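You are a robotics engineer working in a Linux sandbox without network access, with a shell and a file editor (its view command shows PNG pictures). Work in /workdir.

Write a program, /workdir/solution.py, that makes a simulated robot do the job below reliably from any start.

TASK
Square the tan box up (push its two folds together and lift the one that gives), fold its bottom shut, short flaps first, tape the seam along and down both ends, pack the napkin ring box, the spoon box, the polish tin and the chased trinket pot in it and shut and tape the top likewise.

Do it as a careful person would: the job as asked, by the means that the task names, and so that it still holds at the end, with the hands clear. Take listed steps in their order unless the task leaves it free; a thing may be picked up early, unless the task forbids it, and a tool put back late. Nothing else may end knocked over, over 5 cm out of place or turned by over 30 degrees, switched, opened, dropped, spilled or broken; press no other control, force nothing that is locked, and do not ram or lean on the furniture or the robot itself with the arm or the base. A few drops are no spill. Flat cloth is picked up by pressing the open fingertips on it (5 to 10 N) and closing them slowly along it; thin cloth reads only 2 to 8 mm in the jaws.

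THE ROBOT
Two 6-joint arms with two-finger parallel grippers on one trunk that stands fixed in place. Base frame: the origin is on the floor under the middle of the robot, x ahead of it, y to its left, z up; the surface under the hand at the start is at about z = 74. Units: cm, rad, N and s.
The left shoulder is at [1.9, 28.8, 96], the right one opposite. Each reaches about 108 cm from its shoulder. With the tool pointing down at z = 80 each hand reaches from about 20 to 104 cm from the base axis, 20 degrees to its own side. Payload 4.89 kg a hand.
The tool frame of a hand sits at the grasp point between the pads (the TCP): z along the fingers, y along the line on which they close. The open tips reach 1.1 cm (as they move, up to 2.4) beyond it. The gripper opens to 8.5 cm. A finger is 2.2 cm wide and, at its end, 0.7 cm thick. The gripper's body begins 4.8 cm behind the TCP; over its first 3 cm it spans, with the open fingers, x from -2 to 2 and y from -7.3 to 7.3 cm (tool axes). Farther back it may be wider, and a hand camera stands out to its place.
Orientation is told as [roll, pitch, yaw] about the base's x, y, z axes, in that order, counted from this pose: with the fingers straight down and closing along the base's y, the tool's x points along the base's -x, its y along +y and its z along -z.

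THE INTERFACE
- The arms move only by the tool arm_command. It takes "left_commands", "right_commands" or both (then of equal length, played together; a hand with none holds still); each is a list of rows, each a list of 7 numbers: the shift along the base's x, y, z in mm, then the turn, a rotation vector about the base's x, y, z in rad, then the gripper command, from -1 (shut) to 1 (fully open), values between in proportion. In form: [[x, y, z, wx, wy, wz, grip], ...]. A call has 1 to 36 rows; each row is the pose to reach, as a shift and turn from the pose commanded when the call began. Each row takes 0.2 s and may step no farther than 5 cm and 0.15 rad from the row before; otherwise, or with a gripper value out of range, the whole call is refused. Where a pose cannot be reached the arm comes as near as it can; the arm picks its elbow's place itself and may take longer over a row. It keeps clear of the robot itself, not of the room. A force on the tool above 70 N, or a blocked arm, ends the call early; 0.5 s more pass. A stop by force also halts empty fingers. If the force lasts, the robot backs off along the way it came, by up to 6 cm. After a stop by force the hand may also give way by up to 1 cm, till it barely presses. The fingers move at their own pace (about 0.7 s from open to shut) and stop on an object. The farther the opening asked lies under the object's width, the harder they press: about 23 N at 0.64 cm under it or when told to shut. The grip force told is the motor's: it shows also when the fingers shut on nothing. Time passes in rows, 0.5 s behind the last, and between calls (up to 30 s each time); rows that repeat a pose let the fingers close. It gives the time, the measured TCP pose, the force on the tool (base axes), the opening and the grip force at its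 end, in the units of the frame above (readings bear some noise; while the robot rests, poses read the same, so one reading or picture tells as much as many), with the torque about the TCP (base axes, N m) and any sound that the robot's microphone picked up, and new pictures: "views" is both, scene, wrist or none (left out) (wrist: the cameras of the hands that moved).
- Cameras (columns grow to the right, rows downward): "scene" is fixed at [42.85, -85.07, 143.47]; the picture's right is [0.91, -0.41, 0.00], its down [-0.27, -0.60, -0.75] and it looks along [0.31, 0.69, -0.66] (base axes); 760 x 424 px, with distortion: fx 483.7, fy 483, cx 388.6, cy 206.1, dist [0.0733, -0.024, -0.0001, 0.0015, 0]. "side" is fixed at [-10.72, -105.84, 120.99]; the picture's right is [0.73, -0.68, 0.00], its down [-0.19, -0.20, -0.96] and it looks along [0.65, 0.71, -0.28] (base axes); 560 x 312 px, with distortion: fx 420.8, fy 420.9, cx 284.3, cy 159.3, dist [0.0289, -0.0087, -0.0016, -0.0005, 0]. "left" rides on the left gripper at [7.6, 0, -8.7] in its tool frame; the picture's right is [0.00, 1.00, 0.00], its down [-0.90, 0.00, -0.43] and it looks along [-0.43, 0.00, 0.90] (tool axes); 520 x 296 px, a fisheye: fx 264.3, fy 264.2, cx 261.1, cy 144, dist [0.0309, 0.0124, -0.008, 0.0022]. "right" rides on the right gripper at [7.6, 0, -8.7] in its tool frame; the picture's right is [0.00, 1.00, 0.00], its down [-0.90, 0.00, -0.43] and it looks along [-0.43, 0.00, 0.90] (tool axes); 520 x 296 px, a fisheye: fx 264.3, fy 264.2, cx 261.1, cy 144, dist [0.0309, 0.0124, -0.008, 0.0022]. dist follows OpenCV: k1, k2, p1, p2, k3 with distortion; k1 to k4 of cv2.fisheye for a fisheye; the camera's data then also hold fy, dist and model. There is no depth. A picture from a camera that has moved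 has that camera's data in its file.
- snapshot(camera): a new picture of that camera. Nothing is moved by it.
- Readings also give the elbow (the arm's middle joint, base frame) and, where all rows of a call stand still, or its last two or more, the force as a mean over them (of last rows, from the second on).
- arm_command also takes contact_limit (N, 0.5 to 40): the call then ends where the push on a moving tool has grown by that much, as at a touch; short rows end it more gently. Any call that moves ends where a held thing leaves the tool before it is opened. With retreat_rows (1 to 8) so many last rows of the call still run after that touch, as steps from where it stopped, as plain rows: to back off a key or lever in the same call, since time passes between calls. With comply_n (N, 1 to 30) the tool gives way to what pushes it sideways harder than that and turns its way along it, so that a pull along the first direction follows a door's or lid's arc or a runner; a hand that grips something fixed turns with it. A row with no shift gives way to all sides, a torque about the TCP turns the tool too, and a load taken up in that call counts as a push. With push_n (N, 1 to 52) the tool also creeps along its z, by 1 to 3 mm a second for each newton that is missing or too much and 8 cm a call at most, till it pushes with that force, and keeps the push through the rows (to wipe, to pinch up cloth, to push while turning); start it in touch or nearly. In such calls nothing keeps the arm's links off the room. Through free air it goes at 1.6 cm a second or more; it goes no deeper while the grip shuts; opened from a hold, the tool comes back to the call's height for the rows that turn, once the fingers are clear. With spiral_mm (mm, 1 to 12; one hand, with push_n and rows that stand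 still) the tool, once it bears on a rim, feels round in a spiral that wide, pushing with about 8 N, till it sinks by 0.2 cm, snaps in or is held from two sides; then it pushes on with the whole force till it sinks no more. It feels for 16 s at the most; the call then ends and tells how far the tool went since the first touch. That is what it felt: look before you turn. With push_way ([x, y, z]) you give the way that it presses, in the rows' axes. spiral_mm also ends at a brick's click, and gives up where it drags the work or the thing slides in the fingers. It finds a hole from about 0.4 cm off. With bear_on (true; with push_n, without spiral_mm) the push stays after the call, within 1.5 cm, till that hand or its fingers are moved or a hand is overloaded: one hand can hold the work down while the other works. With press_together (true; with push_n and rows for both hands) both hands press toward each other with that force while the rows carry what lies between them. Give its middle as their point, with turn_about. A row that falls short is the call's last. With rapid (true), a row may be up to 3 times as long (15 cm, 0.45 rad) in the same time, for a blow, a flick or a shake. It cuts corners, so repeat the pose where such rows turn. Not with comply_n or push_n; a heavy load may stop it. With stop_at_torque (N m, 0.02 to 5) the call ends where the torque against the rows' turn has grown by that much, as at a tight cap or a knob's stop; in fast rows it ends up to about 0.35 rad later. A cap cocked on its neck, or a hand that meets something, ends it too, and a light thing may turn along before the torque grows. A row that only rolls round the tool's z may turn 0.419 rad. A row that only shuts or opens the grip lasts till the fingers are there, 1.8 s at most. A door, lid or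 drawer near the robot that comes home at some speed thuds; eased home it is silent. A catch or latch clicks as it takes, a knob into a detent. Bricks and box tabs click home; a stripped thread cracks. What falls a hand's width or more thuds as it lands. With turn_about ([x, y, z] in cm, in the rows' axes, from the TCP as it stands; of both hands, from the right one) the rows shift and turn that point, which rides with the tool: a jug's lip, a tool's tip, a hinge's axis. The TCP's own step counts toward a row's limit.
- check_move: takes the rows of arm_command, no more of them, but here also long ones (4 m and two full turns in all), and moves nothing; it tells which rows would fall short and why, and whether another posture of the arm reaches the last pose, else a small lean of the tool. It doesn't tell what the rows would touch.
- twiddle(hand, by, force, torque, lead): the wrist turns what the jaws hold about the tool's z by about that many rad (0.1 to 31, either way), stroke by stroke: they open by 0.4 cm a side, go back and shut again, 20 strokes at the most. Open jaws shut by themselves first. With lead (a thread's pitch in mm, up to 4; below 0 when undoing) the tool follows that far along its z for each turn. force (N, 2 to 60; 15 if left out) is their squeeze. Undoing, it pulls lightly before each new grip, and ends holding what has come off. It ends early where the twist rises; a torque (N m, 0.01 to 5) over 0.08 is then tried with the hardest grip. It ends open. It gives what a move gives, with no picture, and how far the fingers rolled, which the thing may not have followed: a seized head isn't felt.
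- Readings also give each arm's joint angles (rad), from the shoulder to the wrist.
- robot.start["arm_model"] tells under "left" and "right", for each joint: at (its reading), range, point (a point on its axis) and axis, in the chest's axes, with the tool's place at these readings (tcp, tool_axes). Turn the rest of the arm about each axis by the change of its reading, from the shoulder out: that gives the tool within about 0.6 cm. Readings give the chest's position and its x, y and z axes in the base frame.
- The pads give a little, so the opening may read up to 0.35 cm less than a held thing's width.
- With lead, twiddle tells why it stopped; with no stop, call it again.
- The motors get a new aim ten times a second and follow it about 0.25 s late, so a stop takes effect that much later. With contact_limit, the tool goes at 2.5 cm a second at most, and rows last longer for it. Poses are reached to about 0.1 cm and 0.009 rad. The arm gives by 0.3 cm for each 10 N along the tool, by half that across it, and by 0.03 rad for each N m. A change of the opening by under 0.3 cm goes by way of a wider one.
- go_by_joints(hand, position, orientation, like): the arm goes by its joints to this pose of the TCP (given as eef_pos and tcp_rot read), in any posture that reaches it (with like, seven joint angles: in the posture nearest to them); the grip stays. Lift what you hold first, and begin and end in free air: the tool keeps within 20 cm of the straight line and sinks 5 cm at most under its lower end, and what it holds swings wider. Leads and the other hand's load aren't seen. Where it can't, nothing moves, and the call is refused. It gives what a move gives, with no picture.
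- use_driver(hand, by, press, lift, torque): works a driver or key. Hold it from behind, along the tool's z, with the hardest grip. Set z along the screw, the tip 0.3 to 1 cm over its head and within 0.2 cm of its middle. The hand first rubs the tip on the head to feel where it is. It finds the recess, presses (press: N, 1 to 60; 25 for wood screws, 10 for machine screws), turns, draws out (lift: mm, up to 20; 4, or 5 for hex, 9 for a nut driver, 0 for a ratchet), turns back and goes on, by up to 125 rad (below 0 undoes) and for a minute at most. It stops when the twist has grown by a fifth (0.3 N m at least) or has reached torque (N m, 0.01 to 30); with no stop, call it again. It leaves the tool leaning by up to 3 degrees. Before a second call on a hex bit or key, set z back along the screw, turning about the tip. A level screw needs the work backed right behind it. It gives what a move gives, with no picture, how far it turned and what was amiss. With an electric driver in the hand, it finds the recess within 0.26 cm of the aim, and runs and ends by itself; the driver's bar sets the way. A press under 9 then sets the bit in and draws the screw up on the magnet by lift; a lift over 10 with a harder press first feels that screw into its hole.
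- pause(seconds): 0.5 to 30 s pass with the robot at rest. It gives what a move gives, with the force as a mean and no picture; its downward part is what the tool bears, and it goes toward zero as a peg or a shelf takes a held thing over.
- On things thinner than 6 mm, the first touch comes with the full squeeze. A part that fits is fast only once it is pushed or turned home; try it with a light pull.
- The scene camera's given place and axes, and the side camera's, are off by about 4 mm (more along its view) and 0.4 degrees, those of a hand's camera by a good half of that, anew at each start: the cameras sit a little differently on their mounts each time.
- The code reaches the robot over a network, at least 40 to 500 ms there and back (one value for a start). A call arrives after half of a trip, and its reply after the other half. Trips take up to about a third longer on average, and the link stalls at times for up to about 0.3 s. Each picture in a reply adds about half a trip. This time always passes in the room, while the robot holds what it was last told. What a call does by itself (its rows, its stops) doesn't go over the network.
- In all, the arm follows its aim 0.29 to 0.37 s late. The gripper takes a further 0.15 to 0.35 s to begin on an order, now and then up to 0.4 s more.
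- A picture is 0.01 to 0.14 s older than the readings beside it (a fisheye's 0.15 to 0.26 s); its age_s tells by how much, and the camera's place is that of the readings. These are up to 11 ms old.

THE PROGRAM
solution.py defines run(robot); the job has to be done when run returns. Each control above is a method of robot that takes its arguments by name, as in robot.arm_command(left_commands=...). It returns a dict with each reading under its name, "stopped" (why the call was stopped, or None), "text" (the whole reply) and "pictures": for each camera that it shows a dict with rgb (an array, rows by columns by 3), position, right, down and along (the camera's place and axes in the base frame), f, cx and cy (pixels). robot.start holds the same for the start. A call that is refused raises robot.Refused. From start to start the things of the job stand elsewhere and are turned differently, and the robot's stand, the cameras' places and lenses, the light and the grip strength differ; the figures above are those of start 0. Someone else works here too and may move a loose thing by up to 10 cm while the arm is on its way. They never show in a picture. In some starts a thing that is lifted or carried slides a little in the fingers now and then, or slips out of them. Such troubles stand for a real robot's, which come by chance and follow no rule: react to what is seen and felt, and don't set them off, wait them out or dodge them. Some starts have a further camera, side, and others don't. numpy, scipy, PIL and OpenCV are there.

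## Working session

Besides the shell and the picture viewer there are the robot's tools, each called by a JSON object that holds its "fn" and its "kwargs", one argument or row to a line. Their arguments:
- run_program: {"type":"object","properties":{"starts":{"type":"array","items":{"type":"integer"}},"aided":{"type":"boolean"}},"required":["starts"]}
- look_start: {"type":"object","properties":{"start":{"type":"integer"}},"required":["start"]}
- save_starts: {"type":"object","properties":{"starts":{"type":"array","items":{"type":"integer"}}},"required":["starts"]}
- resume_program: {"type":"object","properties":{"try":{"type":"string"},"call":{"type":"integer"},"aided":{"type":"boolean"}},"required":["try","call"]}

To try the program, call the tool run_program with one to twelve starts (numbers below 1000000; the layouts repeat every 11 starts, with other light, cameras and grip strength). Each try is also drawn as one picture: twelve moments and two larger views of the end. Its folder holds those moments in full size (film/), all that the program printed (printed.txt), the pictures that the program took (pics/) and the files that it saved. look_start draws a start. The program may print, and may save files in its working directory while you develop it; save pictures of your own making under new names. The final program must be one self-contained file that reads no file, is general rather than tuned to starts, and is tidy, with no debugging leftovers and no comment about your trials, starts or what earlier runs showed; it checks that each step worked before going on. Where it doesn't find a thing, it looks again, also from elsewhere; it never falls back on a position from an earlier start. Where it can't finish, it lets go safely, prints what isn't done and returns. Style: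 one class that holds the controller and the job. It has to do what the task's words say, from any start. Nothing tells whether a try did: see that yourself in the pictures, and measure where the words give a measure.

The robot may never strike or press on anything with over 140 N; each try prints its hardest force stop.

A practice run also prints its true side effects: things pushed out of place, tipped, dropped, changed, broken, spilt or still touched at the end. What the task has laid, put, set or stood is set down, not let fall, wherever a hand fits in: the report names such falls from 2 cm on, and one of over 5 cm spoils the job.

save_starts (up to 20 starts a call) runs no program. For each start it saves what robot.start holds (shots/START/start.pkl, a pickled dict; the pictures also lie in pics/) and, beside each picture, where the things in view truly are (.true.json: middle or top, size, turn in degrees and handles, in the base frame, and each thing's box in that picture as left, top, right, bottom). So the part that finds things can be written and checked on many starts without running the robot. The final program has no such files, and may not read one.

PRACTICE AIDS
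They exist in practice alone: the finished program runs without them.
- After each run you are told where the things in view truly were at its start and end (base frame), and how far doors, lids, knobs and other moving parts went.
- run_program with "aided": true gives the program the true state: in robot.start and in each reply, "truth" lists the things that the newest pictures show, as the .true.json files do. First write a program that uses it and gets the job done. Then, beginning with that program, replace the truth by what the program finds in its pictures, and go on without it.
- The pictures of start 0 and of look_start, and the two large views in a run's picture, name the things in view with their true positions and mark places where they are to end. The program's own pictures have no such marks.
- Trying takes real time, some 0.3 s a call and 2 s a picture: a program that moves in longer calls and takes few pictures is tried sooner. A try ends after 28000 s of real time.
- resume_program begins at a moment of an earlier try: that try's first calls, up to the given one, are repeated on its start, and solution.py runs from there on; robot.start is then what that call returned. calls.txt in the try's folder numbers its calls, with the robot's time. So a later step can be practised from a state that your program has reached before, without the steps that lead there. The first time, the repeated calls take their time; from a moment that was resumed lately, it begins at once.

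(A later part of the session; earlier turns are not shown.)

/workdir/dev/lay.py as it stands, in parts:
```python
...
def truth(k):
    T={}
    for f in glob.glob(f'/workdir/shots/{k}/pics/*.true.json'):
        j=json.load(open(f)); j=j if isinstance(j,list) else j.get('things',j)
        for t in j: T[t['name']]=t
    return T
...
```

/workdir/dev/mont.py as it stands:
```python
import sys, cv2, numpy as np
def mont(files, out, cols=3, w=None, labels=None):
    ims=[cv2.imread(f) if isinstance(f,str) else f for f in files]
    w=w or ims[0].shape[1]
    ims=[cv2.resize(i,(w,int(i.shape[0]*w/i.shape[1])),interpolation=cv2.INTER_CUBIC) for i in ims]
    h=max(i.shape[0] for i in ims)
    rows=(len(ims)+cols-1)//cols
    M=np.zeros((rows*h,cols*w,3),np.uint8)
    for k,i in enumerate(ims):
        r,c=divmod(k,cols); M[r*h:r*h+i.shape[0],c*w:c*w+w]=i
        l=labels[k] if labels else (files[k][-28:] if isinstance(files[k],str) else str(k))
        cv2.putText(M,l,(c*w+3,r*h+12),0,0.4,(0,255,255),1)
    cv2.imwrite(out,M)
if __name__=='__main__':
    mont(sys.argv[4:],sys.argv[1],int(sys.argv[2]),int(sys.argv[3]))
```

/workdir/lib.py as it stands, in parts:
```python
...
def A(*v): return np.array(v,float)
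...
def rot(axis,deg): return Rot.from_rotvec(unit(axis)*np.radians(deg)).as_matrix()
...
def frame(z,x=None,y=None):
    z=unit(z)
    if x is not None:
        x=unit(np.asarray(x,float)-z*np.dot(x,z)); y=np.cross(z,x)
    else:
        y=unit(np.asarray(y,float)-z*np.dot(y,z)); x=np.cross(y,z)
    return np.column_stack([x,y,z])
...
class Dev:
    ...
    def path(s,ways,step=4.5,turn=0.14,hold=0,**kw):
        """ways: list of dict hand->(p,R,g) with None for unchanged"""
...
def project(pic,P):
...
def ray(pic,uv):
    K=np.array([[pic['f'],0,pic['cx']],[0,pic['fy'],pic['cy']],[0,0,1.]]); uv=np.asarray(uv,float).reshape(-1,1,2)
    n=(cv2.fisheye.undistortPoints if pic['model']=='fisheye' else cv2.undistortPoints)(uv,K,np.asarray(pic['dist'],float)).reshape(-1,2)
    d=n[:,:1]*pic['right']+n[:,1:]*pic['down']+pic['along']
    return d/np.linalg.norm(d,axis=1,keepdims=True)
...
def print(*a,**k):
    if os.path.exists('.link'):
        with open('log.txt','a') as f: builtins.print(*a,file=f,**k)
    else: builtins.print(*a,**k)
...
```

View /workdir/dev/m.png

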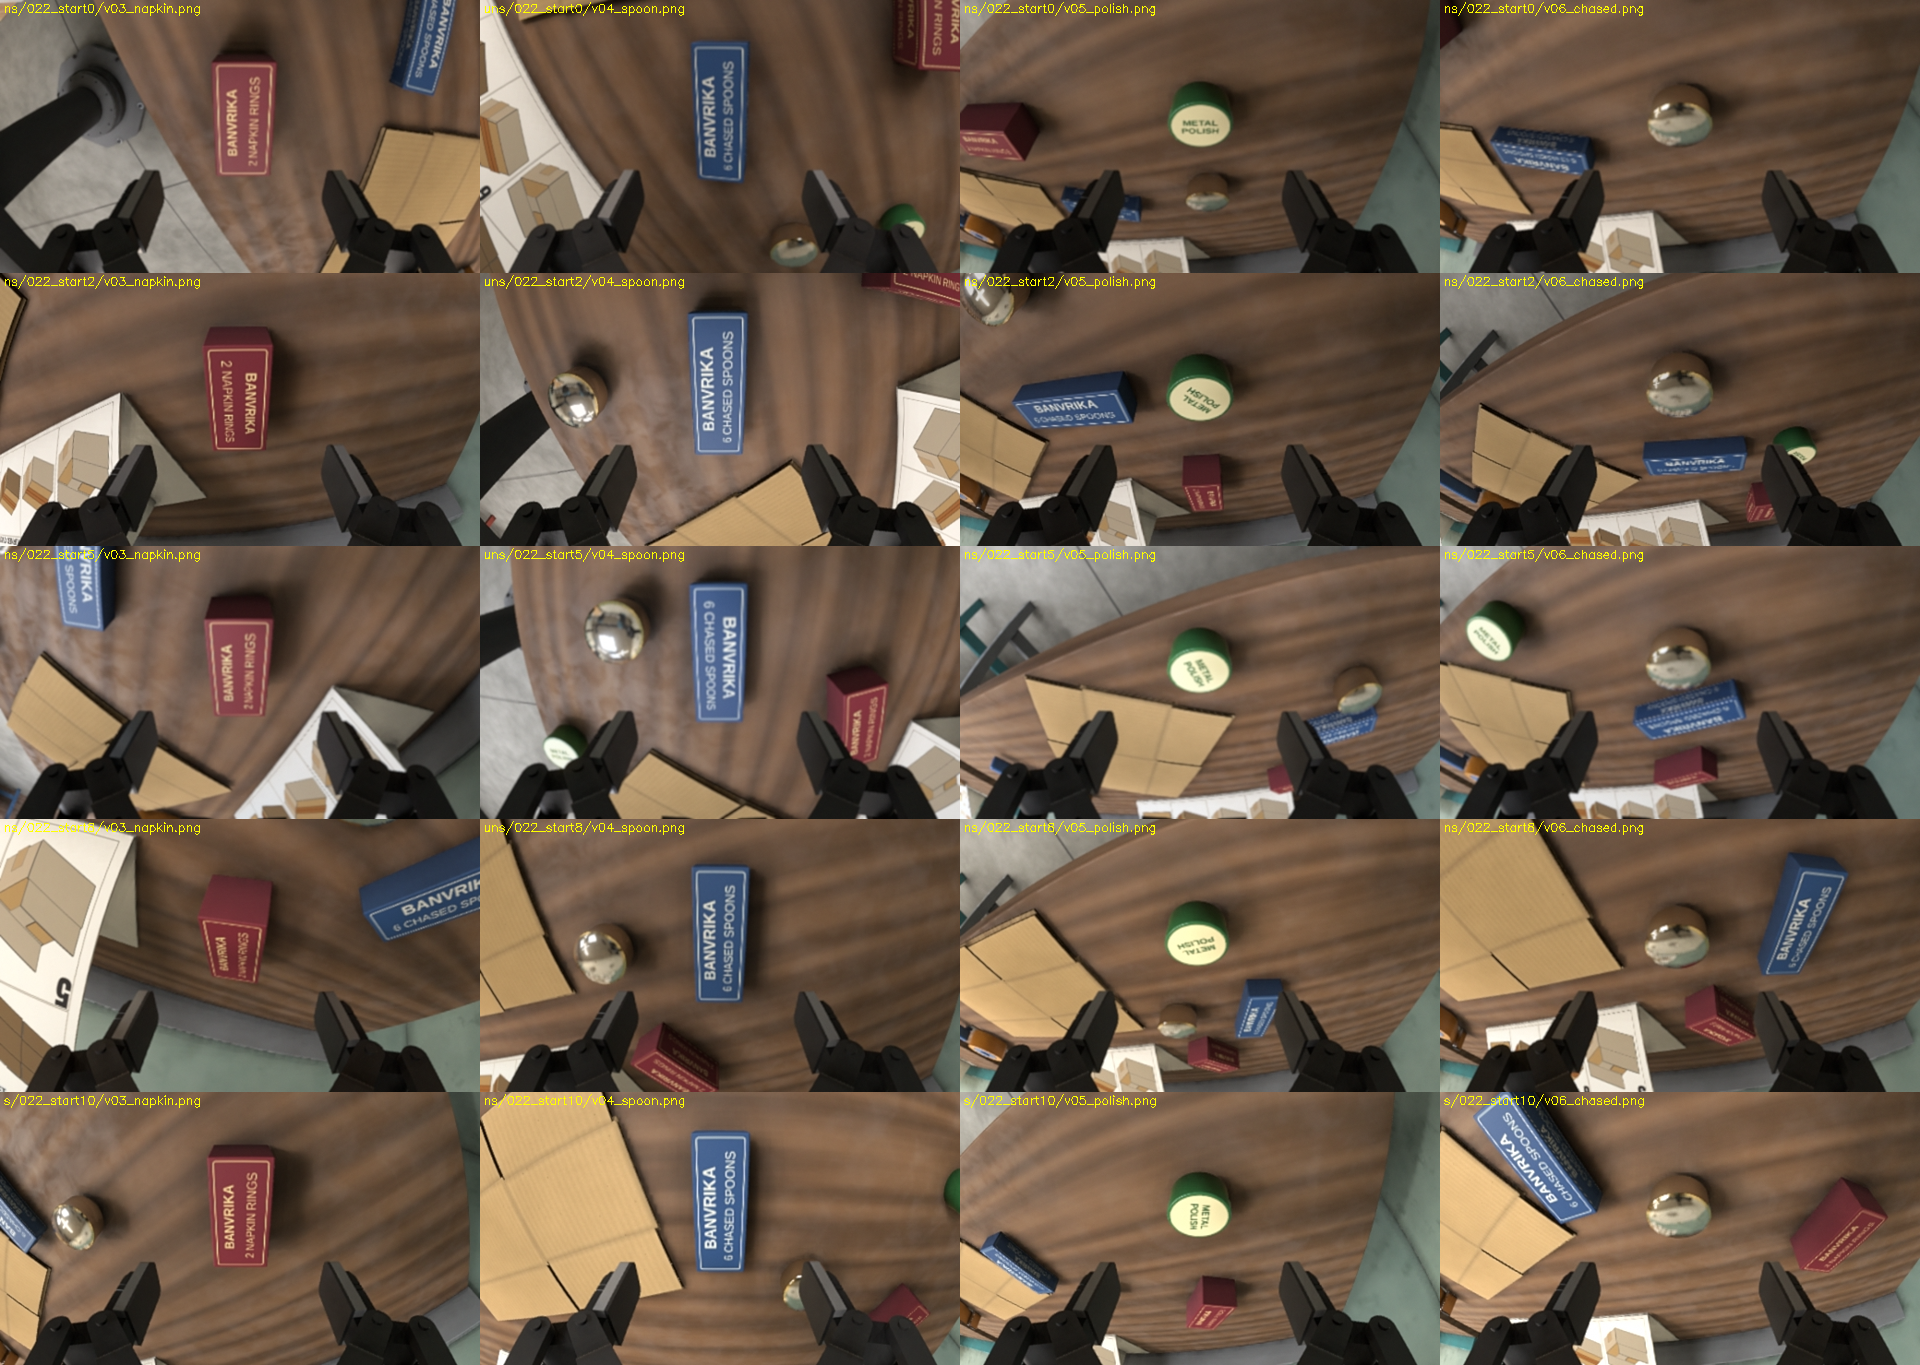

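```bash
cd /workdir; cat > dev/col.py <<'EOF'
import sys; sys.path.insert(0,'/workdir'); sys.path.insert(0,'/workdir/dev')
from lib import *
import glob
def feat(rgb):
    L=np.log(cv2.GaussianBlur(rgb.astype(np.float32),(0,0),.8)+6); return np.dstack([L[...,0]-L[...,1],L[...,2]-L[...,1],L.mean(2)])
def hullmask(pic,P,er=2):
    m=np.zeros(pic['rgb'].shape[:2],np.uint8); cv2.fillConvexPoly(m,cv2.convexHull(project(pic,P).astype(np.int32)),1); return cv2.erode(m,np.ones((2*er+1,)*2,np.uint8))>0
def box(c,yaw,sz): return np.array([A(*c)+rot(Z,yaw)@(A(i,j,k)*sz/2) for i in(-1,0,1) for j in(-1,0,1) for k in(-1,1)])
def cyl(c,r,z0,z1): return np.array([A(c[0]+r*np.cos(a),c[1]+r*np.sin(a),z) for a in np.linspace(0,6.28,20) for z in(z0,z1)])
D={}
for k in range(11):
    fs=sorted(glob.glob(f'runs/022_start{k}/v*.pkl')); rs=[pickle.load(open(f,'rb')) for f in fs]; T={t['name']:t for r in rs for t in r['truth']}
    ref={}
    for r in rs:
        (h,pic),=r['pictures'].items(); F=feat(pic['rgb'])
        if h not in ref:
            m=hullmask(pic,box((80,pic['position'][1],74),0,A(36,60,0))); ref[h]=np.median(F[m],0); print(k,h,ref[h],end=' ')
        F=F-ref[h]; used=np.zeros(F.shape[:2],bool); used[175:]=True
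        yaw=T['tan box inside']['yaw']; c=A(*T['tan box back wall']['centre'])-rot(Z,yaw)@X*7.5
        S={'nap':box(T['napkin ring box']['centre'],T['napkin ring box']['yaw'],A(10,4.8,4.4)),'spoon':box(T['spoon box']['centre'],T['spoon box']['yaw'],A(12.5,4.4,2.6)),'tin':cyl(T['polish tin']['centre'],2.7,74,77),'pot':cyl(T['chased trinket pot']['centre'],2.6,77,77.4),'card':box(c,yaw,A(33,23,0))}
        for n,P in S.items():
            m=hullmask(pic,P); m[175:]=False
            if (project(pic,P).min(0)>-150).all() and project(pic,P).max()<700: D.setdefault(n,[]).append(F[m])
            used|=cv2.dilate(hullmask(pic,P,0).astype(np.uint8),np.ones((15 if n!='card' else 91,)*2))>0
        i,j=np.mgrid[:296,:520]; d=ray(pic,np.dstack([j,i])).reshape(296,520,3); Q=pic['position']+d*((74-pic['position'][2])/d[...,2])[...,None]
        m=(Q[...,0]>63)&(Q[...,0]<94)&(Q[...,1]<38)&(Q[...,1]>-30)&(d[...,2]<0)&~used
        D.setdefault('table',[]).append(F[m][::5])
    print()
ims=[]
col={'table':(40,70,120),'card':(0,190,230),'nap':(0,0,230),'spoon':(230,80,0),'tin':(0,170,0),'pot':(200,0,200)}
for a,b in((0,1),(0,2),(1,2)):
    im=np.full((620,620,3),255,np.uint8)
    for v in np.arange(-1,1.01,.2): p=int(310+v*280); cv2.line(im,(p,0),(p,620),(200,)*3 if abs(v)>.01 else 0); cv2.line(im,(0,p),(620,p),(200,)*3 if abs(v)>.01 else 0)
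    for n in ('spoon','tin','nap','pot','table','card'):
        V=np.vstack(D[n]); V=V[np.random.permutation(len(V))[:7000]]
        im[np.clip(310-V[:,b]*280,0,619).astype(int),np.clip(310+V[:,a]*280,0,619).astype(int)]=col[n]
        if b==1: print(n,np.percentile(V,[1,10,50,90,99],axis=0).T.round(2).tolist())
    ims.append(im)
cv2.imwrite('dev/m.png',np.hstack(ims))
EOF
python3 dev/col.py
```

```text
0 left [ 0.26 -0.25  4.37] 0 right [ 0.22 -0.3   4.68] 
1 left [ 0.22 -0.27  4.53] 1 right [ 0.21 -0.27  4.94] 
2 left [ 0.25 -0.24  4.51] 2 right [ 0.18 -0.21  4.74] 
3 left [ 0.22 -0.26  4.5 ] 3 right [ 0.29 -0.29  4.78] 
4 left [ 0.22 -0.23  4.52] 4 right [ 0.21 -0.21  4.72] 
5 left [ 0.23 -0.21  4.61] 5 right [ 0.19 -0.23  4.77] 
6 left [ 0.17 -0.21  4.75] 6 right [ 0.24 -0.24  4.79] 
7 left [ 0.28 -0.32  4.54] 7 right [ 0.26 -0.27  4.7 ] 
8 left [ 0.25 -0.27  4.46] 8 right [ 0.22 -0.35  4.95] 
9 left [ 0.27 -0.3   4.65] 9 right [ 0.21 -0.27  4.78] 
10 left [ 0.24 -0.27  4.7 ] 10 right [ 0.23 -0.23  4.81] 
spoon [[-0.63, -0.56, -0.43, -0.3, -0.1], [0.19, 0.33, 0.49, 0.61, 0.65], [-1.42, -0.6, 0.07, 0.54, 0.79]]
tin [[-0.84, -0.73, -0.25, -0.18, -0.05], [-0.45, -0.32, -0.02, 0.09, 0.21], [-1.51, -1.02, 0.56, 0.92, 1.01]]
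nap [[-0.02, 0.12, 0.41, 0.58, 0.64], [-0.01, 0.08, 0.26, 0.37, 0.39], [-1.29, -0.84, -0.2, 0.32, 0.63]]
pot [[-0.32, -0.27, -0.18, -0.12, 0.0], [-0.17, 0.01, 0.1, 0.14, 0.24], [-0.8, -0.18, 0.32, 0.63, 0.96]]
table [[-0.08, -0.03, 0.0, 0.02, 0.05], [-0.06, -0.03, 0.02, 0.07, 0.13], [-0.74, -0.32, -0.04, 0.16, 0.32]]
card [[-0.06, -0.06, -0.05, -0.03, -0.0], [-0.14, -0.12, -0.1, -0.07, -0.03], [0.0, 0.16, 0.45, 0.54, 0.65]]
```

View /workdir/dev/m.png

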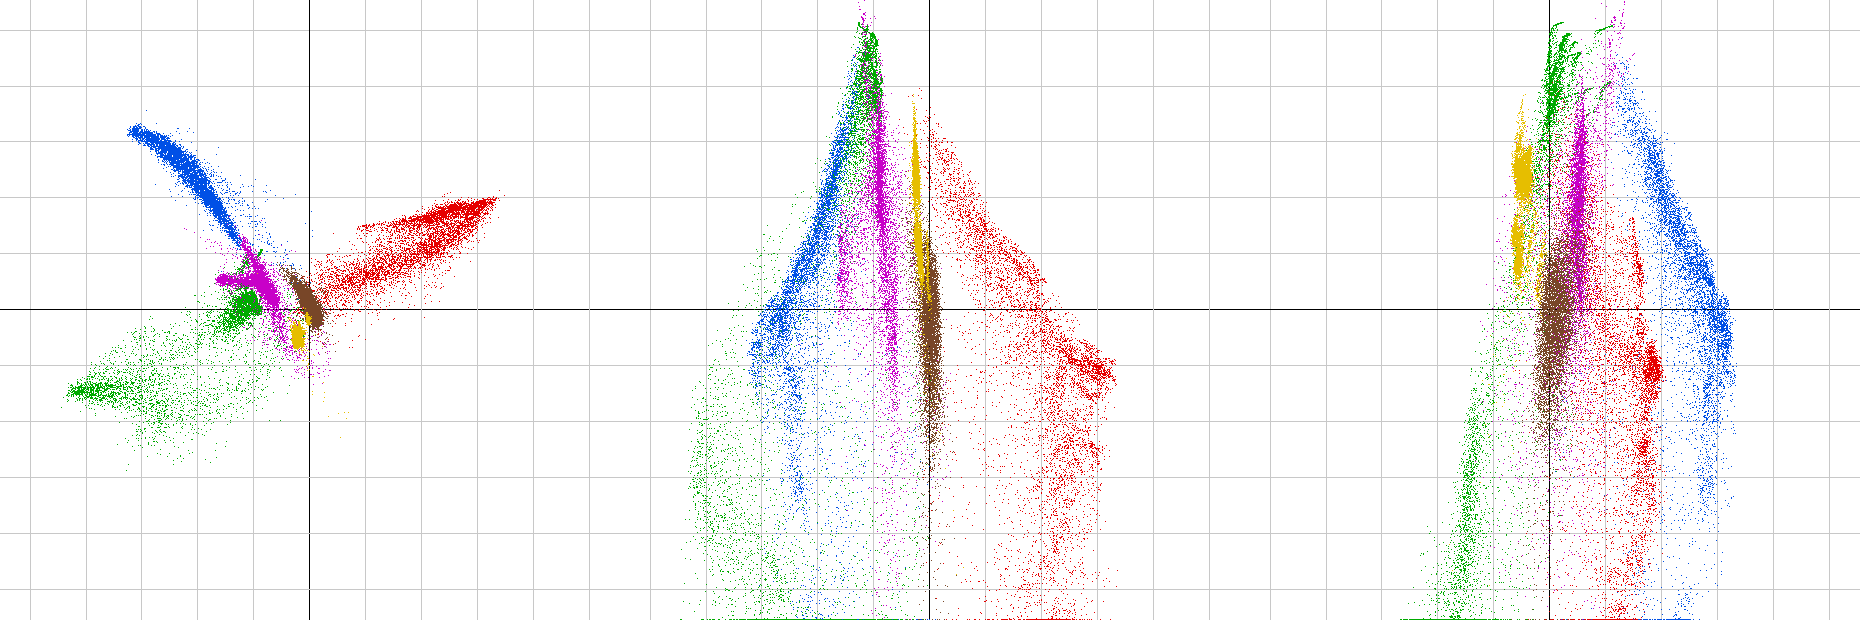

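```bash
cd /workdir; cat > dev/col2.py <<'EOF'
import sys; sys.path.insert(0,'/workdir'); sys.path.insert(0,'/workdir/dev')
from lib import *
from mont import mont
import glob
def feat(rgb):
    L=np.log(cv2.GaussianBlur(rgb.astype(np.float32),(0,0),1.)+2); return np.dstack([L[...,0]-L[...,1],L[...,2]-L[...,1],L.mean(2)])
def load(f):
    r=pickle.load(open(f,'rb')); (h,pic),=r['pictures'].items(); return h,pic
def ref(k,h):
    _,pic=load(glob.glob(f'runs/022_start{k}/v*survey_{h}.pkl')[0]); return np.median(feat(pic['rgb'])[70:170,130:390].reshape(-1,3),0)
fs=[(8,'runs/022_start8/v02_survey_right.pkl'),(5,'runs/022_start5/v01_survey_left.pkl')]+[(7,f) for p in('010','017','018','020') for f in sorted(glob.glob(f'runs/{p}_start7/v*_left.pkl')+glob.glob(f'runs/{p}_start7/v*_right.pkl'))]
ims=[]
for k,f in fs[:12]:
    h,pic=load(f); F=feat(pic['rgb'])-ref(k,h)
    t=F[...,0]+.5*F[...,1]; u=F[...,1]-.5*F[...,0]
    ims+=[pic['rgb'][...,::-1].copy(),np.clip(128+np.dstack([u*500,-t*900,-u*500]),0,255).astype(np.uint8)]
mont(ims,'dev/m.png',4,440)
EOF
python3 dev/col2.py
```

```text
(no output)
```

View /workdir/dev/m.png

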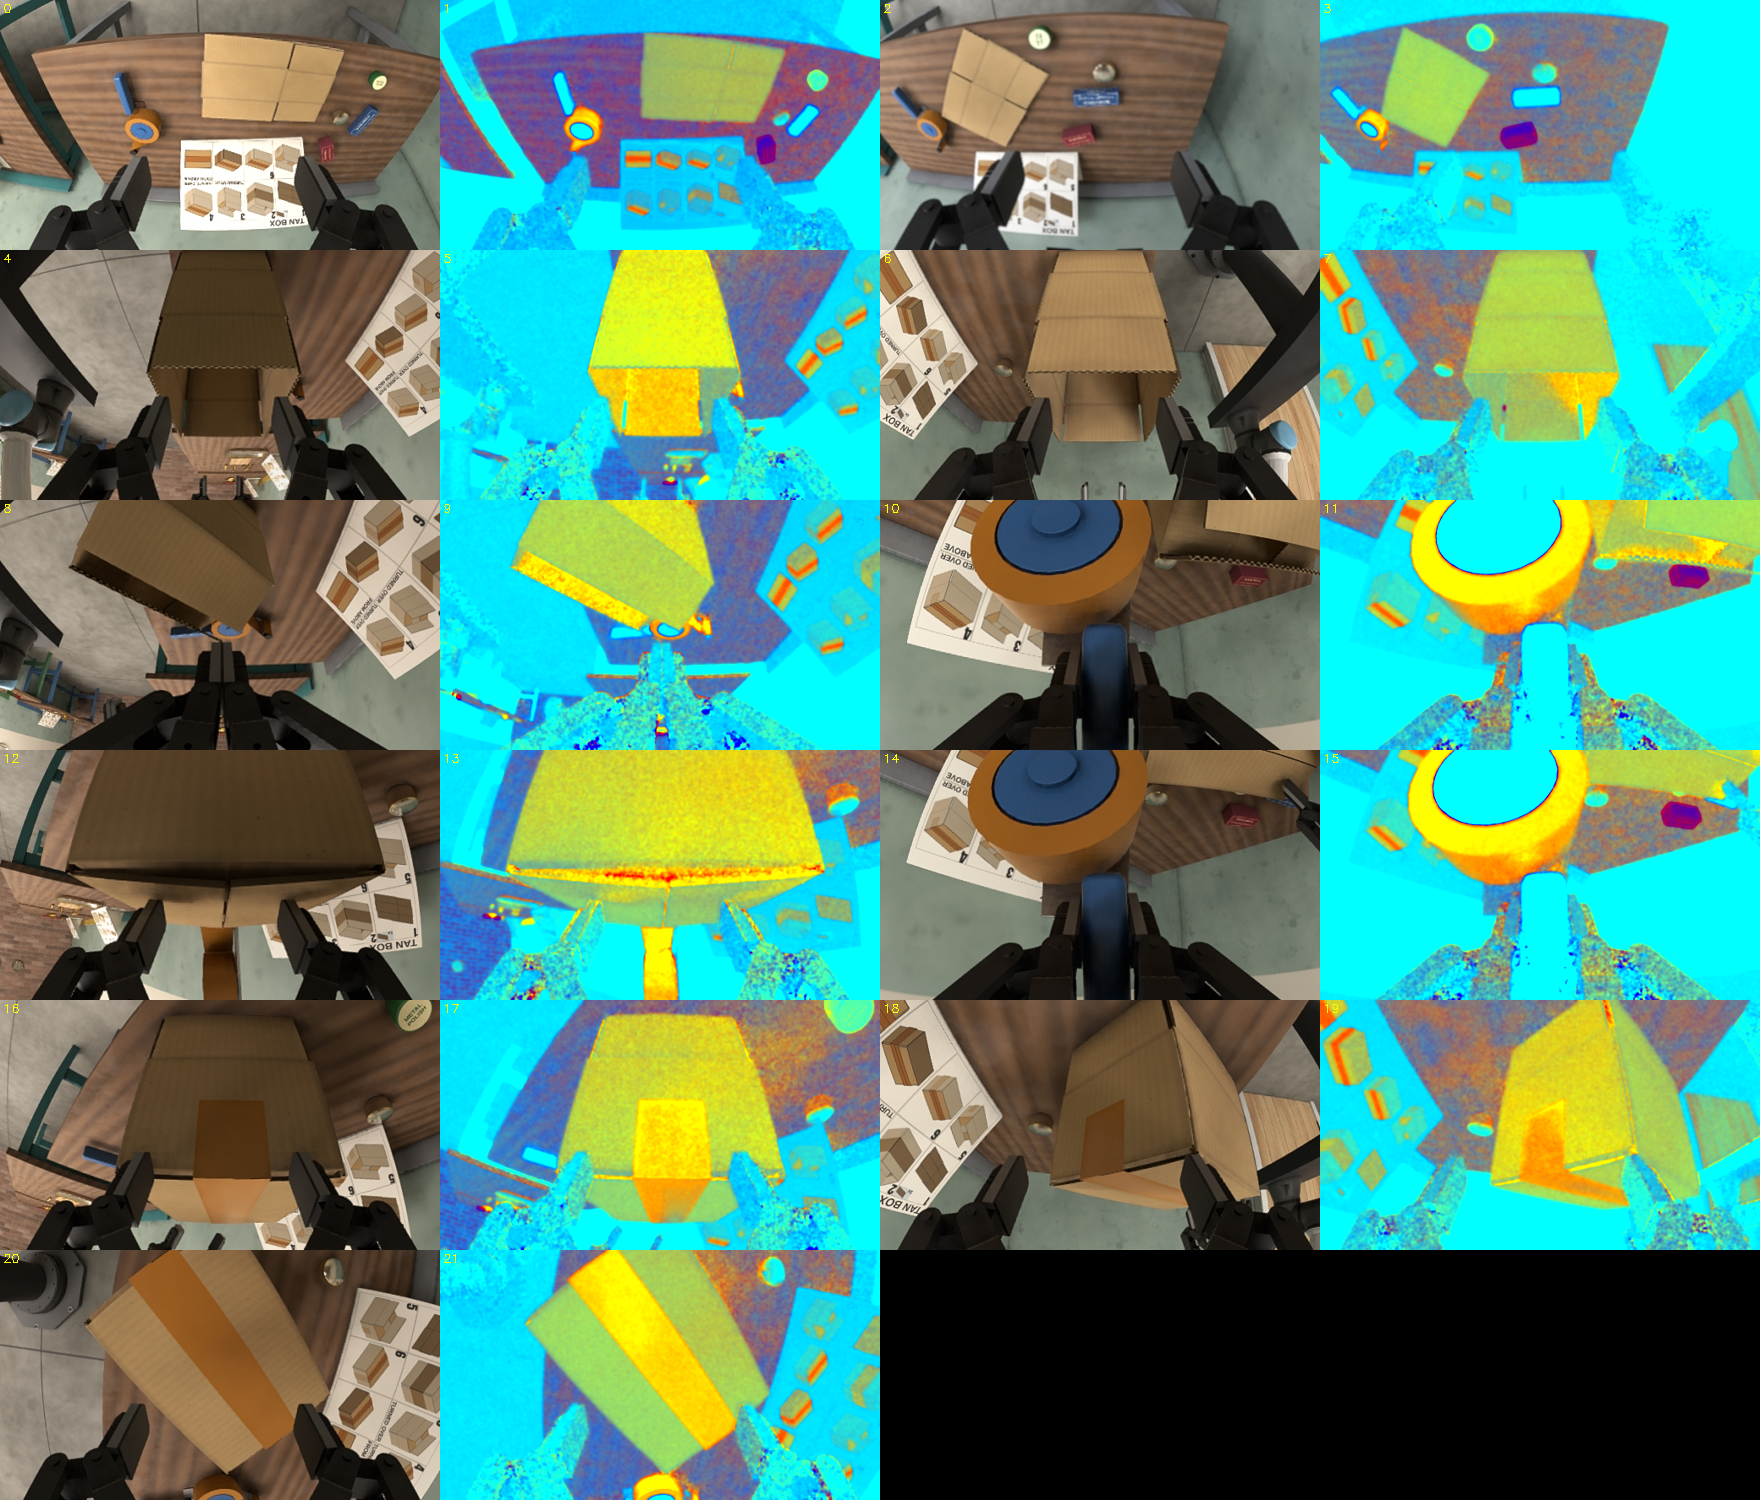

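```bash
cd /workdir; mkdir -p src; cat > src/a_head.py <<'EOF'
"""Squares up a flat carton, tapes its bottom, packs four things in it and tapes its top.

Lengths are in cm, angles in degrees and forces in N, in the base frame. A shape is a list
of convex parts, each given by its corners; a place is [x, y, yaw, ...] on the table.
"""
from collections import namedtuple
from itertools import product

import cv2
import numpy as np
from scipy.optimize import minimize
from scipy.spatial import ConvexHull
from scipy.spatial.transform import Rotation

Pose = namedtuple("Pose", "at axes gap")
View = namedtuple("View", "eye axes colours light free")

X, Y, Z = np.eye(3)
DOWN = np.diag([-1.0, 1.0, -1.0])
LEFT, RIGHT = "left", "right"
SIDE = {LEFT: 1, RIGHT: -1}
TABLE = 74.0
CAMERA = np.array([7.6, 0, -8.7])
FOCAL, WIDTH, HEIGHT = 264.0, 800, 400
JOINT_LOW = np.array([-2.967, -1.658, 0.2, -1.152, 0.2, -3.054])
JOINT_HIGH = np.array([2.967, 1.955, 2.862, 4.765, 2.94, 3.054])
CELL = 0.5
GRID = np.dstack(np.mgrid[45:125:CELL, -95:65:CELL])

# The carton: half its length and width between the middles of its walls, and its card.
HALF_LONG, HALF_WIDE, WALL, FLAP, CARD = 11.18, 7.65, 11.2, 7.55, 0.35
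HALF_TUBE = WALL / 2 + FLAP

# The tape gun as it lies: x from the middle of its handle to the roller, z up.
GUN_HEIGHT = 2.9
GUN_GRIP = np.array([4.3, 0, 0.4])
GUN_ROLL = np.array([12.7, 2.8, 0])
GUN_ROLLER = np.array([23.5, -3.3, 0])
ROLLER_RADIUS = 1.2

BOX, GUN, LEAFLET = "tan box", "tape gun", "leaflet"
NAPKIN, SPOON, TIN, POT = "napkin ring box", "spoon box", "polish tin", "chased trinket pot"
SIZE = {NAPKIN: (10.0, 4.8, 4.4), SPOON: (12.5, 4.4, 2.6), TIN: (5.4, 5.4, 3.0), POT: (5.4, 5.4, 3.8)}
ROUND = (TIN, POT)


def unit(vector):
    return vector / np.linalg.norm(vector)


def turn(axis, angle):
    return cv2.Rodrigues(axis * np.radians(angle))[0]


def sin(angle):
    return np.sin(np.radians(angle))


def cos(angle):
    return np.cos(np.radians(angle))


def ramp(value, zero, one):
    return np.clip((value - zero) / (one - zero), 0, 1)


def point(place, height=0.0):
    """The point at a height over a place on the table."""
    return np.array([place[0], place[1], TABLE + height])


def block(*spans):
    return np.array(list(product(*spans)), float)


def drum(radius, *heights):
    return np.array([[radius * cos(a), radius * sin(a), z] for a in range(0, 360, 15) for z in heights])


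def placed(parts, place):
    axes, origin = turn(Z, place[2]), point(place)
    return [part @ axes.T + origin for part in parts]


def carried(parts, pose):
    return [part @ pose.axes.T + pose.at for part in parts]


def sheet(start, end, half):
    """A piece of card from one line to another; half is half of such a line."""
    out = unit(np.cross(end - start, half)) * CARD / 2
    return np.array([edge + i * half + j * out for edge in (start, end) for i in (-1, 1) for j in (-1, 1)])


def tube_shape(place):
    """The carton lying on a long wall; place[3] is how far its end walls have risen."""
    rise = 2 * HALF_WIDE * (Z * sin(place[3]) - Y * cos(place[3]))
    left, right = (Y * side * HALF_LONG + Z * CARD / 2 for side in (1, -1))
    layer = Z * CARD * max(cos(place[3]), 0)
    walls = ((left, right), (right, right + rise), (left + layer, left + rise + layer),
             (left + rise + layer, right + rise + layer))
    return placed([sheet(*wall, X * HALF_TUBE) for wall in walls], place)


def box_shape(place, rim):
    """The standing carton; place[3:] is its skew and the folds of its left, right, far and near flap."""
    across = turn(Z, place[3]) @ X
    body = block((-1, 1), (-1, 1), (0, 1)) @ [across * (HALF_WIDE + CARD / 2), Y * (HALF_LONG + CARD / 2), Z * rim]
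    parts = [body]
    ends = [(Y * side, HALF_LONG, across * (HALF_WIDE - CARD), rim - CARD) for side in (1, -1)]
    sides = [(across * side, HALF_WIDE, Y * (HALF_LONG - CARD / 2), rim) for side in (1, -1)]
    for (out, offset, half, height), fold in zip(ends + sides, place[4:]):
        hinge = out * offset + Z * height
        parts.append(sheet(hinge, hinge + FLAP * (Z * cos(fold) - out * sin(fold)), half))
    return placed(parts, place)


def item_parts(name):
    length, width, height = SIZE[name]
    if name in ROUND:
        return [drum(width / 2, 0, height)]
    return [block((-length / 2, length / 2), (-width / 2, width / 2), (0, height))]


def item_face(name):
    """What shows of an item: the pot's side mirrors the table, so only its lid does."""
    return [np.vstack([drum(2.65, 2.8), drum(1.5, 3.5)])] if name == POT else item_parts(name)


def gun_blue():
    return [block((-6, 7), (-1.1, 1.1), (-1.5, 1.5)), drum(3.7, 2.5) + GUN_ROLL]


def gun_parts():
    return gun_blue() + [drum(5.5, -2.4, 2.4) + GUN_ROLL, block((7, 24.7), (-4.5, 0), (-2.9, 2.9))]


def lying_gun(parts, place):
    return placed([part + Z * GUN_HEIGHT for part in parts], place)


def leaflet_parts():
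    return [np.vstack([block((-10.5, 10.5), (-20, 20), (0,)), block((0,), (-20, 20), (26.6,))])]


def tip_reach(gap):
    """How far the fingertips stand beyond the TCP."""
    return float(np.interp(gap, [0, 2, 4, 6, 7.5, 8.5], [2.42, 2.38, 2.2, 1.87, 1.47, 1.1]))


def hand_parts(gap):
    """The gripper in its tool frame: pads, links and knuckles, then the body, its plug and the camera."""
    tip, inner = tip_reach(gap), gap / 2
    finger = [block((-1.1, 1.1), (inner, inner + 0.75), (tip - 3.8, tip)),
              block((-1.9, 1.9), (inner, inner + 3.0), (tip - 6.5, tip - 3.6)),
              block((-2, 2), (0, 6.4 + gap / 9.5), (-9.5, -5.5))]
    body = [block((-3.8, 3.8), (-3.8, 3.8), (-22, -7)), block((-5.4, -3), (-2, 2), (-12.3, -8.4)),
            block((3, 10), (-2, 2), (-11.8, -8.4))]
    return finger + [part * [1, -1, 1] for part in finger] + body


def project(view, points):
    local = (points - view.eye) @ view.axes
    return FOCAL * local[..., :2] / np.maximum(local[..., 2:], 0.5) + (WIDTH / 2, HEIGHT / 2)


def outline(view, parts, grow=0):
    """The mask of the pixels that a shape covers."""
    mask = np.zeros((HEIGHT, WIDTH), np.uint8)
    for part in parts:
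        cv2.fillConvexPoly(mask, cv2.convexHull(np.int32(project(view, part) * 16)), 1, shift=4)
    return cv2.dilate(mask, np.ones((2 * grow + 1,) * 2, np.uint8)) if grow else mask


def sample(view, image, points):
    """The values of an image at an array of points, zero outside it."""
    pixels = np.float32(project(view, points))
    values = cv2.remap(np.float32(image), pixels.reshape(-1, *pixels.shape[-2:]), None, cv2.INTER_LINEAR)
    return values.reshape(points.shape[:-1] + image.shape[2:])


def level(height):
    """The grid over the table, at a height."""
    return np.dstack([GRID, np.full(GRID.shape[:2], TABLE + height)])


def disc_mean(image, inner, outer):
    """The mean of a map of the grid over a ring around each cell."""
    cells = int(outer / CELL)
    radius = np.hypot(*np.mgrid[-cells:cells + 1, -cells:cells + 1]) * CELL
    kernel = np.float32((radius >= inner) & (radius <= outer))
    return cv2.filter2D(image, -1, kernel / kernel.sum())


def straightened(picture):
    """A fisheye picture as a pinhole camera would take it, and the mask of its valid pixels."""
    lens = np.array([[picture["f"], 0, picture["cx"]], [0, picture["fy"], picture["cy"]], [0, 0, 1]])
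    pinhole = np.array([[FOCAL, 0, WIDTH / 2], [0, FOCAL, HEIGHT / 2], [0, 0, 1]])
    maps = cv2.fisheye.initUndistortRectifyMap(lens, np.array(picture["dist"], float), np.eye(3), pinhole,
                                               (WIDTH, HEIGHT), cv2.CV_32F)
    rgb = cv2.GaussianBlur(np.float32(picture["rgb"]), (0, 0), 0.9)
    valid = cv2.remap(np.ones(rgb.shape[:2], np.uint8), *maps, cv2.INTER_NEAREST)
    return cv2.remap(rgb, *maps, cv2.INTER_LINEAR, borderMode=cv2.BORDER_REPLICATE), valid


def colour_classes(tint):
    """How much each pixel looks like each material; tint is log red/green, blue/green and light over the wood's."""
    red, blue, light = np.moveaxis(tint, -1, 0)
    warm, cool = red + blue / 2, blue - red / 2
    not_wood = ramp(warm, -0.025, -0.075)
    green = ramp(warm, -0.25, -0.45) * ramp(blue, 0.1, 0)
    cream = ramp(warm, -0.08, -0.16) * ramp(light, 0.3, 0.55)
    return {"wood": ramp(abs(warm), 0.09, 0.05) * ramp(abs(cool), 0.3, 0.22),
            "card": not_wood * ramp(cool, 0.12, 0.02) * ramp(red, -0.3, -0.2),
            "orange": ramp(cool, -0.25, -0.45),
            "red": ramp(warm, 0.1, 0.3),
            "blue": ramp(blue, 0.2, 0.36) * ramp(red, -0.2, -0.34),
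            "green": green,
            "tin": np.maximum(green, cream),
            "metal": ramp(warm, -0.04, -0.1) * ramp(cool, 0, 0.08),
            "paper": ramp(cool, 0.15, 0.28) * ramp(light, 0.2, 0.45)}


def evidence(view, colour, hidden=()):
    """An image that is 1 where the colour is, -1 where it is not and 0 where something else may hide it."""
    return (2 * view.colours[colour] - 1) * (view.free > outline(view, hidden, 2))


def fit(proofs, shape, guesses, steps):
    """The parameters at which a shape best covers the evidence in some views; a step of 0 fixes one."""
    steps = np.array(steps, float)
    basis = np.diag(steps)[steps > 0]

    def cost(shift, origin):
        parts = shape(origin + shift @ basis)
        masks = [outline(view, parts) for view, _ in proofs]
        return -sum(cv2.mean(proof, mask)[0] * cv2.countNonZero(mask) for (_, proof), mask in zip(proofs, masks))

    def descend(origin, scale, tolerance):
        simplex = np.vstack([np.zeros(len(basis)), np.eye(len(basis)) * scale])
        found = minimize(cost, simplex[0], (origin,), "Nelder-Mead",
                         options={"initial_simplex": simplex, "xatol": tolerance, "fatol": np.inf})
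        return found.fun, origin + found.x @ basis

    best = min((descend(np.array(guess, float), 1, 0.2) for guess in guesses), key=lambda found: found[0])[1]
    for scale in (-0.6, 0.3):
        best = descend(best, scale, 0.02)[1]
    return best


def contrast(proofs, parts):
    """How well a shape stands out in the evidence, from 0 to 1: its inside against the band around it."""
    inside, around = [], []
    for view, proof in proofs:
        mask = outline(view, parts)
        inside.append(proof[(mask > 0) & (proof != 0)])
        around.append(proof[(outline(view, parts, 7) > outline(view, parts, 2)) & (proof != 0)])
    inside, around = np.concatenate(inside), np.concatenate(around)
    return (inside.mean() - around.mean()) / 2 if min(len(inside), len(around)) > 60 else 0.0
EOF
cat > dev/tp.py <<'EOF'
import sys,glob,pickle,time; sys.path[:0]=['/workdir/src','/workdir/dev','/workdir']
import lay
from mont import mont
from a_head import *
np.set_printoptions(precision=2,suppress=True,linewidth=200)
def mkview(pic,ref,h):
    rgb,valid=straightened(pic); L=np.log(rgb+3); tint=np.dstack([L[...,0]-L[...,1],L[...,2]-L[...,1],L.mean(2)])
    ax=np.column_stack([pic[k] for k in('right','down','along')]); v=View(pic['position'],ax,None,None,valid)
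    if h not in ref:
        P=level(0)[40:100:2,70:250:2]; S=sample(v,tint,P)[sample(v,valid,P)>.99]; m=np.median(S,0)
        for _ in range(4): m=np.median(S[np.hypot(*(S-m)[:,:2].T)<.06],0)
        ref[h]=m
    R=ax@np.column_stack([[0,1,0],[-.9028,0,-.43],[-.43,0,.9028]]).T
    free=valid&~outline(v,carried(hand_parts(8.5)[:6],Pose(pic['position']-R@CAMERA,R,8.5)),5)
    return View(pic['position'],ax,colour_classes(tint-ref[h]),tint[...,2],free),np.uint8(rgb[...,::-1]*(.6+.4*free[...,None])).copy()
def draw(im,v,parts): cv2.drawContours(im,cv2.findContours(outline(v,parts),cv2.RETR_LIST,cv2.CHAIN_APPROX_NONE)[0],-1,(0,255,255),1)
def spot(V,col,h,r0,r1,hid):
    a=sum(sample(v,evidence(v,col,hid),level(h)) for v in V); n=sum(sample(v,v.free,level(h)) for v in V); m=np.float32(np.clip(a/np.maximum(n,1),0,1))
    s=disc_mean(m,0,r0)-disc_mean(m,r1,r1+1.5); i=np.unravel_index(s.argmax(),s.shape); return GRID[i],s[i]
if __name__=='__main__':
  ims=[]
  for k in range(11):
    t0=time.time(); fs=sorted(glob.glob(f'runs/022_start{k}/v*.pkl')); rs=[pickle.load(open(f,'rb')) for f in fs]; T={**lay.truth(k+11),**lay.truth(k),**{t['name']:t for r in rs for t in r['truth']}}
    ref={}; W=[mkview(p,ref,h) for r in rs for h,p in r['pictures'].items()]; V=[w[0] for w in W[:2]]; S={}; out=f'{k} '
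    hid=lambda n='':[p for m,s in S.items() if m!=n for p in s]; pr=lambda V,c,n='':[(v,evidence(v,c,hid(n))) for v in V]
    c,s=spot(V,'orange',5,6,9,[]); sh=lambda p:lying_gun(gun_blue(),p); P=pr(V[1:],'blue')
    g=fit(P,sh,[[*(c-(turn(Z,a)@GUN_ROLL)[:2]),a] for a in range(-180,180,20)],[1,1,5]); S[GUN]=lying_gun(gun_parts(),g); out+=f'gun {s:.2f} {contrast(P,sh(g)):.2f} '
    if 'blue tape gun' in T: t=T['blue tape gun']; out+=str(turn(Z,-g[2])@(g-[*t['handles'][0][:2],t['yaw']]))
    c,s=spot(V,'card',1,13,24,hid()); P=pr(V,'card')
    b=fit(P,tube_shape,[[*(c+(turn(Z,a)@Y*7.6)[:2]),a,2] for a in range(-75,90,30)],[2,2,8,0]); S[BOX]=tube_shape(b); y=T['tan box inside']['yaw']+90
    out+=f" box {s:.2f} {contrast(P,S[BOX]):.2f} {b[:3]-[*(np.array(T['tan box back wall']['centre'])+turn(Z,y)@Y*15)[:2],y]}"
    c,s=spot(V,'paper',3,8,25,hid()); P=pr(V,'paper'); sh=lambda p:placed([leaflet_parts()[0][[0,1,4,5]]],p)
    l=fit([(v,np.where(p<0,p*.3,p)) for v,p in P],sh,[[*c,0]],[3,3,5]); S[LEAFLET]=placed(leaflet_parts(),l); out+=f' leaf {s:.2f} {contrast(P,sh(l)):.2f} {l}\n'
    if 'leaflet' in T: print(T['leaflet'])
    G={}
    for n,c0,c1 in((NAPKIN,'red','red'),(SPOON,'blue','blue'),(TIN,'tin','tin'),(POT,'metal','metal')):
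        c,s=spot(V[:1],c0,SIZE[n][2]*.75,SIZE[n][0]/2-.4,SIZE[n][0]/2+1.5,hid()); P=pr(V[:1],c1); sh=lambda p:placed(item_face(n),p)
        G[n]=fit(P,sh,[[*c,a] for a in((0,) if n in ROUND else (0,45,90,135))],[1,1,0 if n in ROUND else 15]),c1,s; S[n]=placed(item_parts(n),G[n][0]); G[n]+=(contrast(P,sh(G[n][0])),)
    for n,(p,c1,s,q) in G.items():
        def err(p): e=p-[*T[n]['centre'][:2],T[n]['yaw']]; e[2]=(e[2]+90)%180-90; return e[:2 if n in ROUND else 3]
        out+=f'  {n[:3]} {s:.1f} {q:.1f} {err(p)}'
        for f,(v,im) in zip(fs,W):
            if n.split()[0] in f:
                P=pr([v],c1,n); sh=lambda p:placed(item_face(n),p); p2=fit(P,sh,[p],[1,1,0 if n in ROUND else 8]); out+=f' {contrast(P,sh(p2)):.1f} {err(p2)}'
    print(out,'%.1fs'%(time.time()-t0))
    for v,im in W[:2]:
        for s in S.values(): draw(im,v,s)
        if k in(1,8): ims.append(im)
  mont(ims,'dev/m.png',2,900)
EOF
python3 dev/tp.py
```

```text
{'name': 'leaflet', 'centre': [115.7, -19.7, 87.3], 'size': [42.0, 19.3, 26.5], 'yaw': -91.0, 'tilt': 0, 'foot_top_z': [74.0, 100.5]}
0 gun 0.31 0.85  box 1.00 0.97 [0.44 0.23 0.18] leaf 0.57 0.15 [137.4  -26.24  -3.48]
  nap 0.8 0.9 [0.24 0.12 1.84] 0.8 [ 0.08 -0.11 -0.27]  spo 0.6 0.8 [ 0.54 -0.13 -0.51] 0.9 [ 0.08  0.16 -0.2 ]  pol 1.0 0.8 [0.37 0.16] 0.9 [ 0.5  -0.07]  cha 1.0 0.9 [ 0.76 -0.01] 0.9 [ 0.7  -0.17] 1.1s
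{'name': 'leaflet', 'centre': [111.6, -15.4, 87.3], 'size': [42.0, 19.3, 26.5], 'yaw': -102.0, 'tilt': 0, 'foot_top_z': [74.0, 100.5]}
1 gun 0.35 0.81  box 1.00 0.96 [-0.02 -0.12  0.71] leaf 0.90 0.07 [141.13 -16.32   0.84]
  nap 1.0 0.9 [ 0.2  -0.53  0.38]  spo 0.6 0.9 [ 0.21 -0.29 -1.05] 0.9 [ 0.14 -0.08  0.01]  pol 1.0 0.8 [ 0.3  -0.42] 0.9 [ 0.29 -0.  ]  cha 1.0 0.9 [ 0.32 -0.1 ] 0.9 [ 0.47 -0.02] 1.1s
{'name': 'leaflet', 'centre': [108.0, -14.2, 87.3], 'size': [42.0, 19.3, 26.5], 'yaw': -82.0, 'tilt': 0, 'foot_top_z': [74.0, 100.5]}
2 gun 0.31 0.81 [-0.01  0.15 -0.43] box 1.00 0.97 [-0.18 -0.43  0.59] leaf 0.85 0.43 [133.07 -82.91 -31.96]
  nap 0.7 1.0 [ 0.05 -0.17 -0.39] 0.9 [ 0.02 -0.12  0.02]  spo 0.6 0.9 [ 0.2  -0.19 -1.05] 0.9 [-0.07  0.13 -0.1 ]  pol 1.0 0.8 [ 0.04 -0.12] 0.9 [ 0.23 -0.2 ]  cha 1.0 1.0 [ 0.18 -0.27] 0.9 [ 0.59 -0.39] 1.0s
{'name': 'leaflet', 'centre': [118.1, -15.5, 87.3], 'size': [42.0, 19.3, 26.5], 'yaw': -85.0, 'tilt': 0, 'foot_top_z': [74.0, 100.5]}
3 gun 0.37 0.85 [ 0.59 -0.28 -1.36] box 1.00 0.97 [ 0.46 -0.15  0.14] leaf 0.51 0.39 [141.56 -16.28  -1.62]
  nap 0.8 1.0 [ 0.23 -0.41 -0.17] 0.9 [0.19 0.01 0.15]  spo 0.6 0.9 [ 0.07 -0.18  5.92] 0.9 [-0.04 -0.18  0.6 ]  pol 1.0 0.8 [ 0.44 -0.43] 0.9 [ 0.4  -0.36]  cha 1.0 0.9 [ 0.35 -0.31] 0.9 [ 0.54 -0.36] 1.1s
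4 gun 0.32 0.80 [ 0.41 -0.83 -1.13] box 1.00 0.96 [ 0.3  -0.34  0.17] leaf 0.80 -0.00 [140.39 -25.49   0.22]
  nap 0.9 0.9 [ 0.2  -0.4  -0.72] 0.8 [-0.19 -0.37  0.03]  spo 0.4 0.9 [ 0.4  -0.36  0.15] 0.9 [ 0.28 -0.07 -0.01]  pol 1.0 0.8 [ 0.38 -0.43] 0.9 [ 0.53 -0.46]  cha 1.0 0.9 [ 0.77 -0.29] 0.9 [ 0.64 -0.41] 1.0s
{'name': 'leaflet', 'centre': [116.0, -16.8, 87.3], 'size': [42.0, 19.3, 26.5], 'yaw': -88.0, 'tilt': 0, 'foot_top_z': [74.0, 100.5]}
5 gun 0.28 0.80 [ 0.24  0.16 -0.35] box 1.00 0.98 [  12.28   -8.91 -179.39] leaf 0.79 0.40 [132.7  -84.   -29.26]
  nap 1.0 0.9 [-0.4  -0.32 -1.2 ] 0.8 [-0.18 -0.08 -0.26]  spo 0.6 0.9 [-0.09 -0.12 -0.37] 0.9 [-0.25  0.16  0.14]  pol 1.0 0.8 [-0.01 -0.21] 0.9 [-0.04 -0.31]  cha 1.0 0.9 [ 0.18 -0.33] 0.9 [ 0.15 -0.42] 1.0s
{'name': 'leaflet', 'centre': [114.5, -18.5, 87.3], 'size': [42.0, 19.3, 26.5], 'yaw': -82.0, 'tilt': 0, 'foot_top_z': [74.0, 100.5]}
6 gun 0.31 0.81 [-0.27 -0.03 -1.77] box 1.00 0.97 [-0.01 -0.38  0.5 ] leaf 0.66 0.38 [134.86 -82.87 -37.15]
  nap 0.9 1.0 [ 0.58 -0.48 -0.09] 0.9 [ 0.28 -0.1  -0.39]  spo 0.6 0.9 [ 0.45 -0.17  0.58] 0.9 [ 0.14 -0.16 -0.33]  pol 0.8 0.7 [ 0.48 -0.23] 0.8 [ 0.52 -0.24]  cha 1.0 1.0 [0.44 0.05] 0.9 [ 0.94 -0.36] 1.1s
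{'name': 'leaflet', 'centre': [114.4, -10.0, 87.3], 'size': [42.0, 19.3, 26.5], 'yaw': -90.0, 'tilt': 0, 'foot_top_z': [74.0, 100.5]}
7 gun 0.29 0.84 [-0.01  0.19 -0.9 ] box 1.00 0.97 [-0.5   0.44  0.3 ] leaf 0.77 0.37 [131.41 -79.3  -37.15]
  nap 0.9 1.0 [-0.53 -0.36  1.01] 0.8 [-0.07 -0.01 -0.17]  spo 0.6 0.9 [-0.29 -0.37 -1.53] 0.9 [-0.05 -0.06 -0.06]  pol 1.0 0.8 [-0.4  -0.17] 0.9 [ 0.06 -0.11]  cha 1.0 0.8 [-0.29 -0.37] 0.9 [ 0.3 -0.2] 1.1s
{'name': 'leaflet', 'centre': [107.4, -34.2, 87.3], 'size': [42.0, 19.3, 26.5], 'yaw': -88.0, 'tilt': 0, 'foot_top_z': [74.0, 100.5]}
8 gun 0.41 0.81  box 1.00 0.97 [ 0.27 -0.57 -0.02] leaf 0.80 0.23 [125.45 -38.01  -2.41]
  nap 0.8 1.0 [ 0.21 -1.28 -1.51] 0.9 [ 0.62 -0.23 -0.8 ]  spo 0.5 0.9 [ 0.54 -0.96  0.58] 0.9 [ 0.18 -0.41 -0.55]  pol 1.0 0.8 [ 0.43 -0.95] 0.9 [ 0.37 -0.51]  cha 1.0 0.9 [ 0.6  -1.13] 0.9 [ 0.61 -0.74] 1.1s
{'name': 'leaflet', 'centre': [119.4, -20.0, 87.3], 'size': [42.0, 19.3, 26.5], 'yaw': -90.0, 'tilt': 0, 'foot_top_z': [74.0, 100.5]}
9 gun 0.30 0.80  box 1.00 0.94 [-0.23 -0.15  0.48] leaf 0.54 0.33 [140.71 -23.17  -7.5 ]
  nap 1.0 0.9 [-0.17 -0.26 -1.56] 0.9 [ 0.17 -0.04  0.01]  spo 0.6 0.9 [ 0.04 -0.41  1.96] 0.9 [-0.18 -0.04 -0.14]  pol 0.9 0.8 [-0.56 -0.35] 0.9 [ 0.12 -0.25]  cha 1.0 1.0 [ 0.11 -0.5 ] 0.9 [ 0.26 -0.48] 1.0s
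10 gun 0.32 0.83 [ 0.4  -0.36 -0.19] box 1.00 0.97 [ 0.16 -0.53  0.79] leaf 0.42 0.28 [142.7  -24.16  -7.03]
  nap 0.9 1.0 [ 0.22 -0.61  1.93] 0.9 [ 0.15 -0.21 -0.57]  spo 0.4 0.9 [ 0.38 -0.34  1.18] 0.9 [ 0.2  -0.12 -0.23]  pol 0.9 0.7 [ 0.35 -0.34] 0.9 [ 0.35 -0.31]  cha 1.0 0.9 [ 0.48 -0.44] 0.9 [ 0.51 -0.33] 1.0s
```

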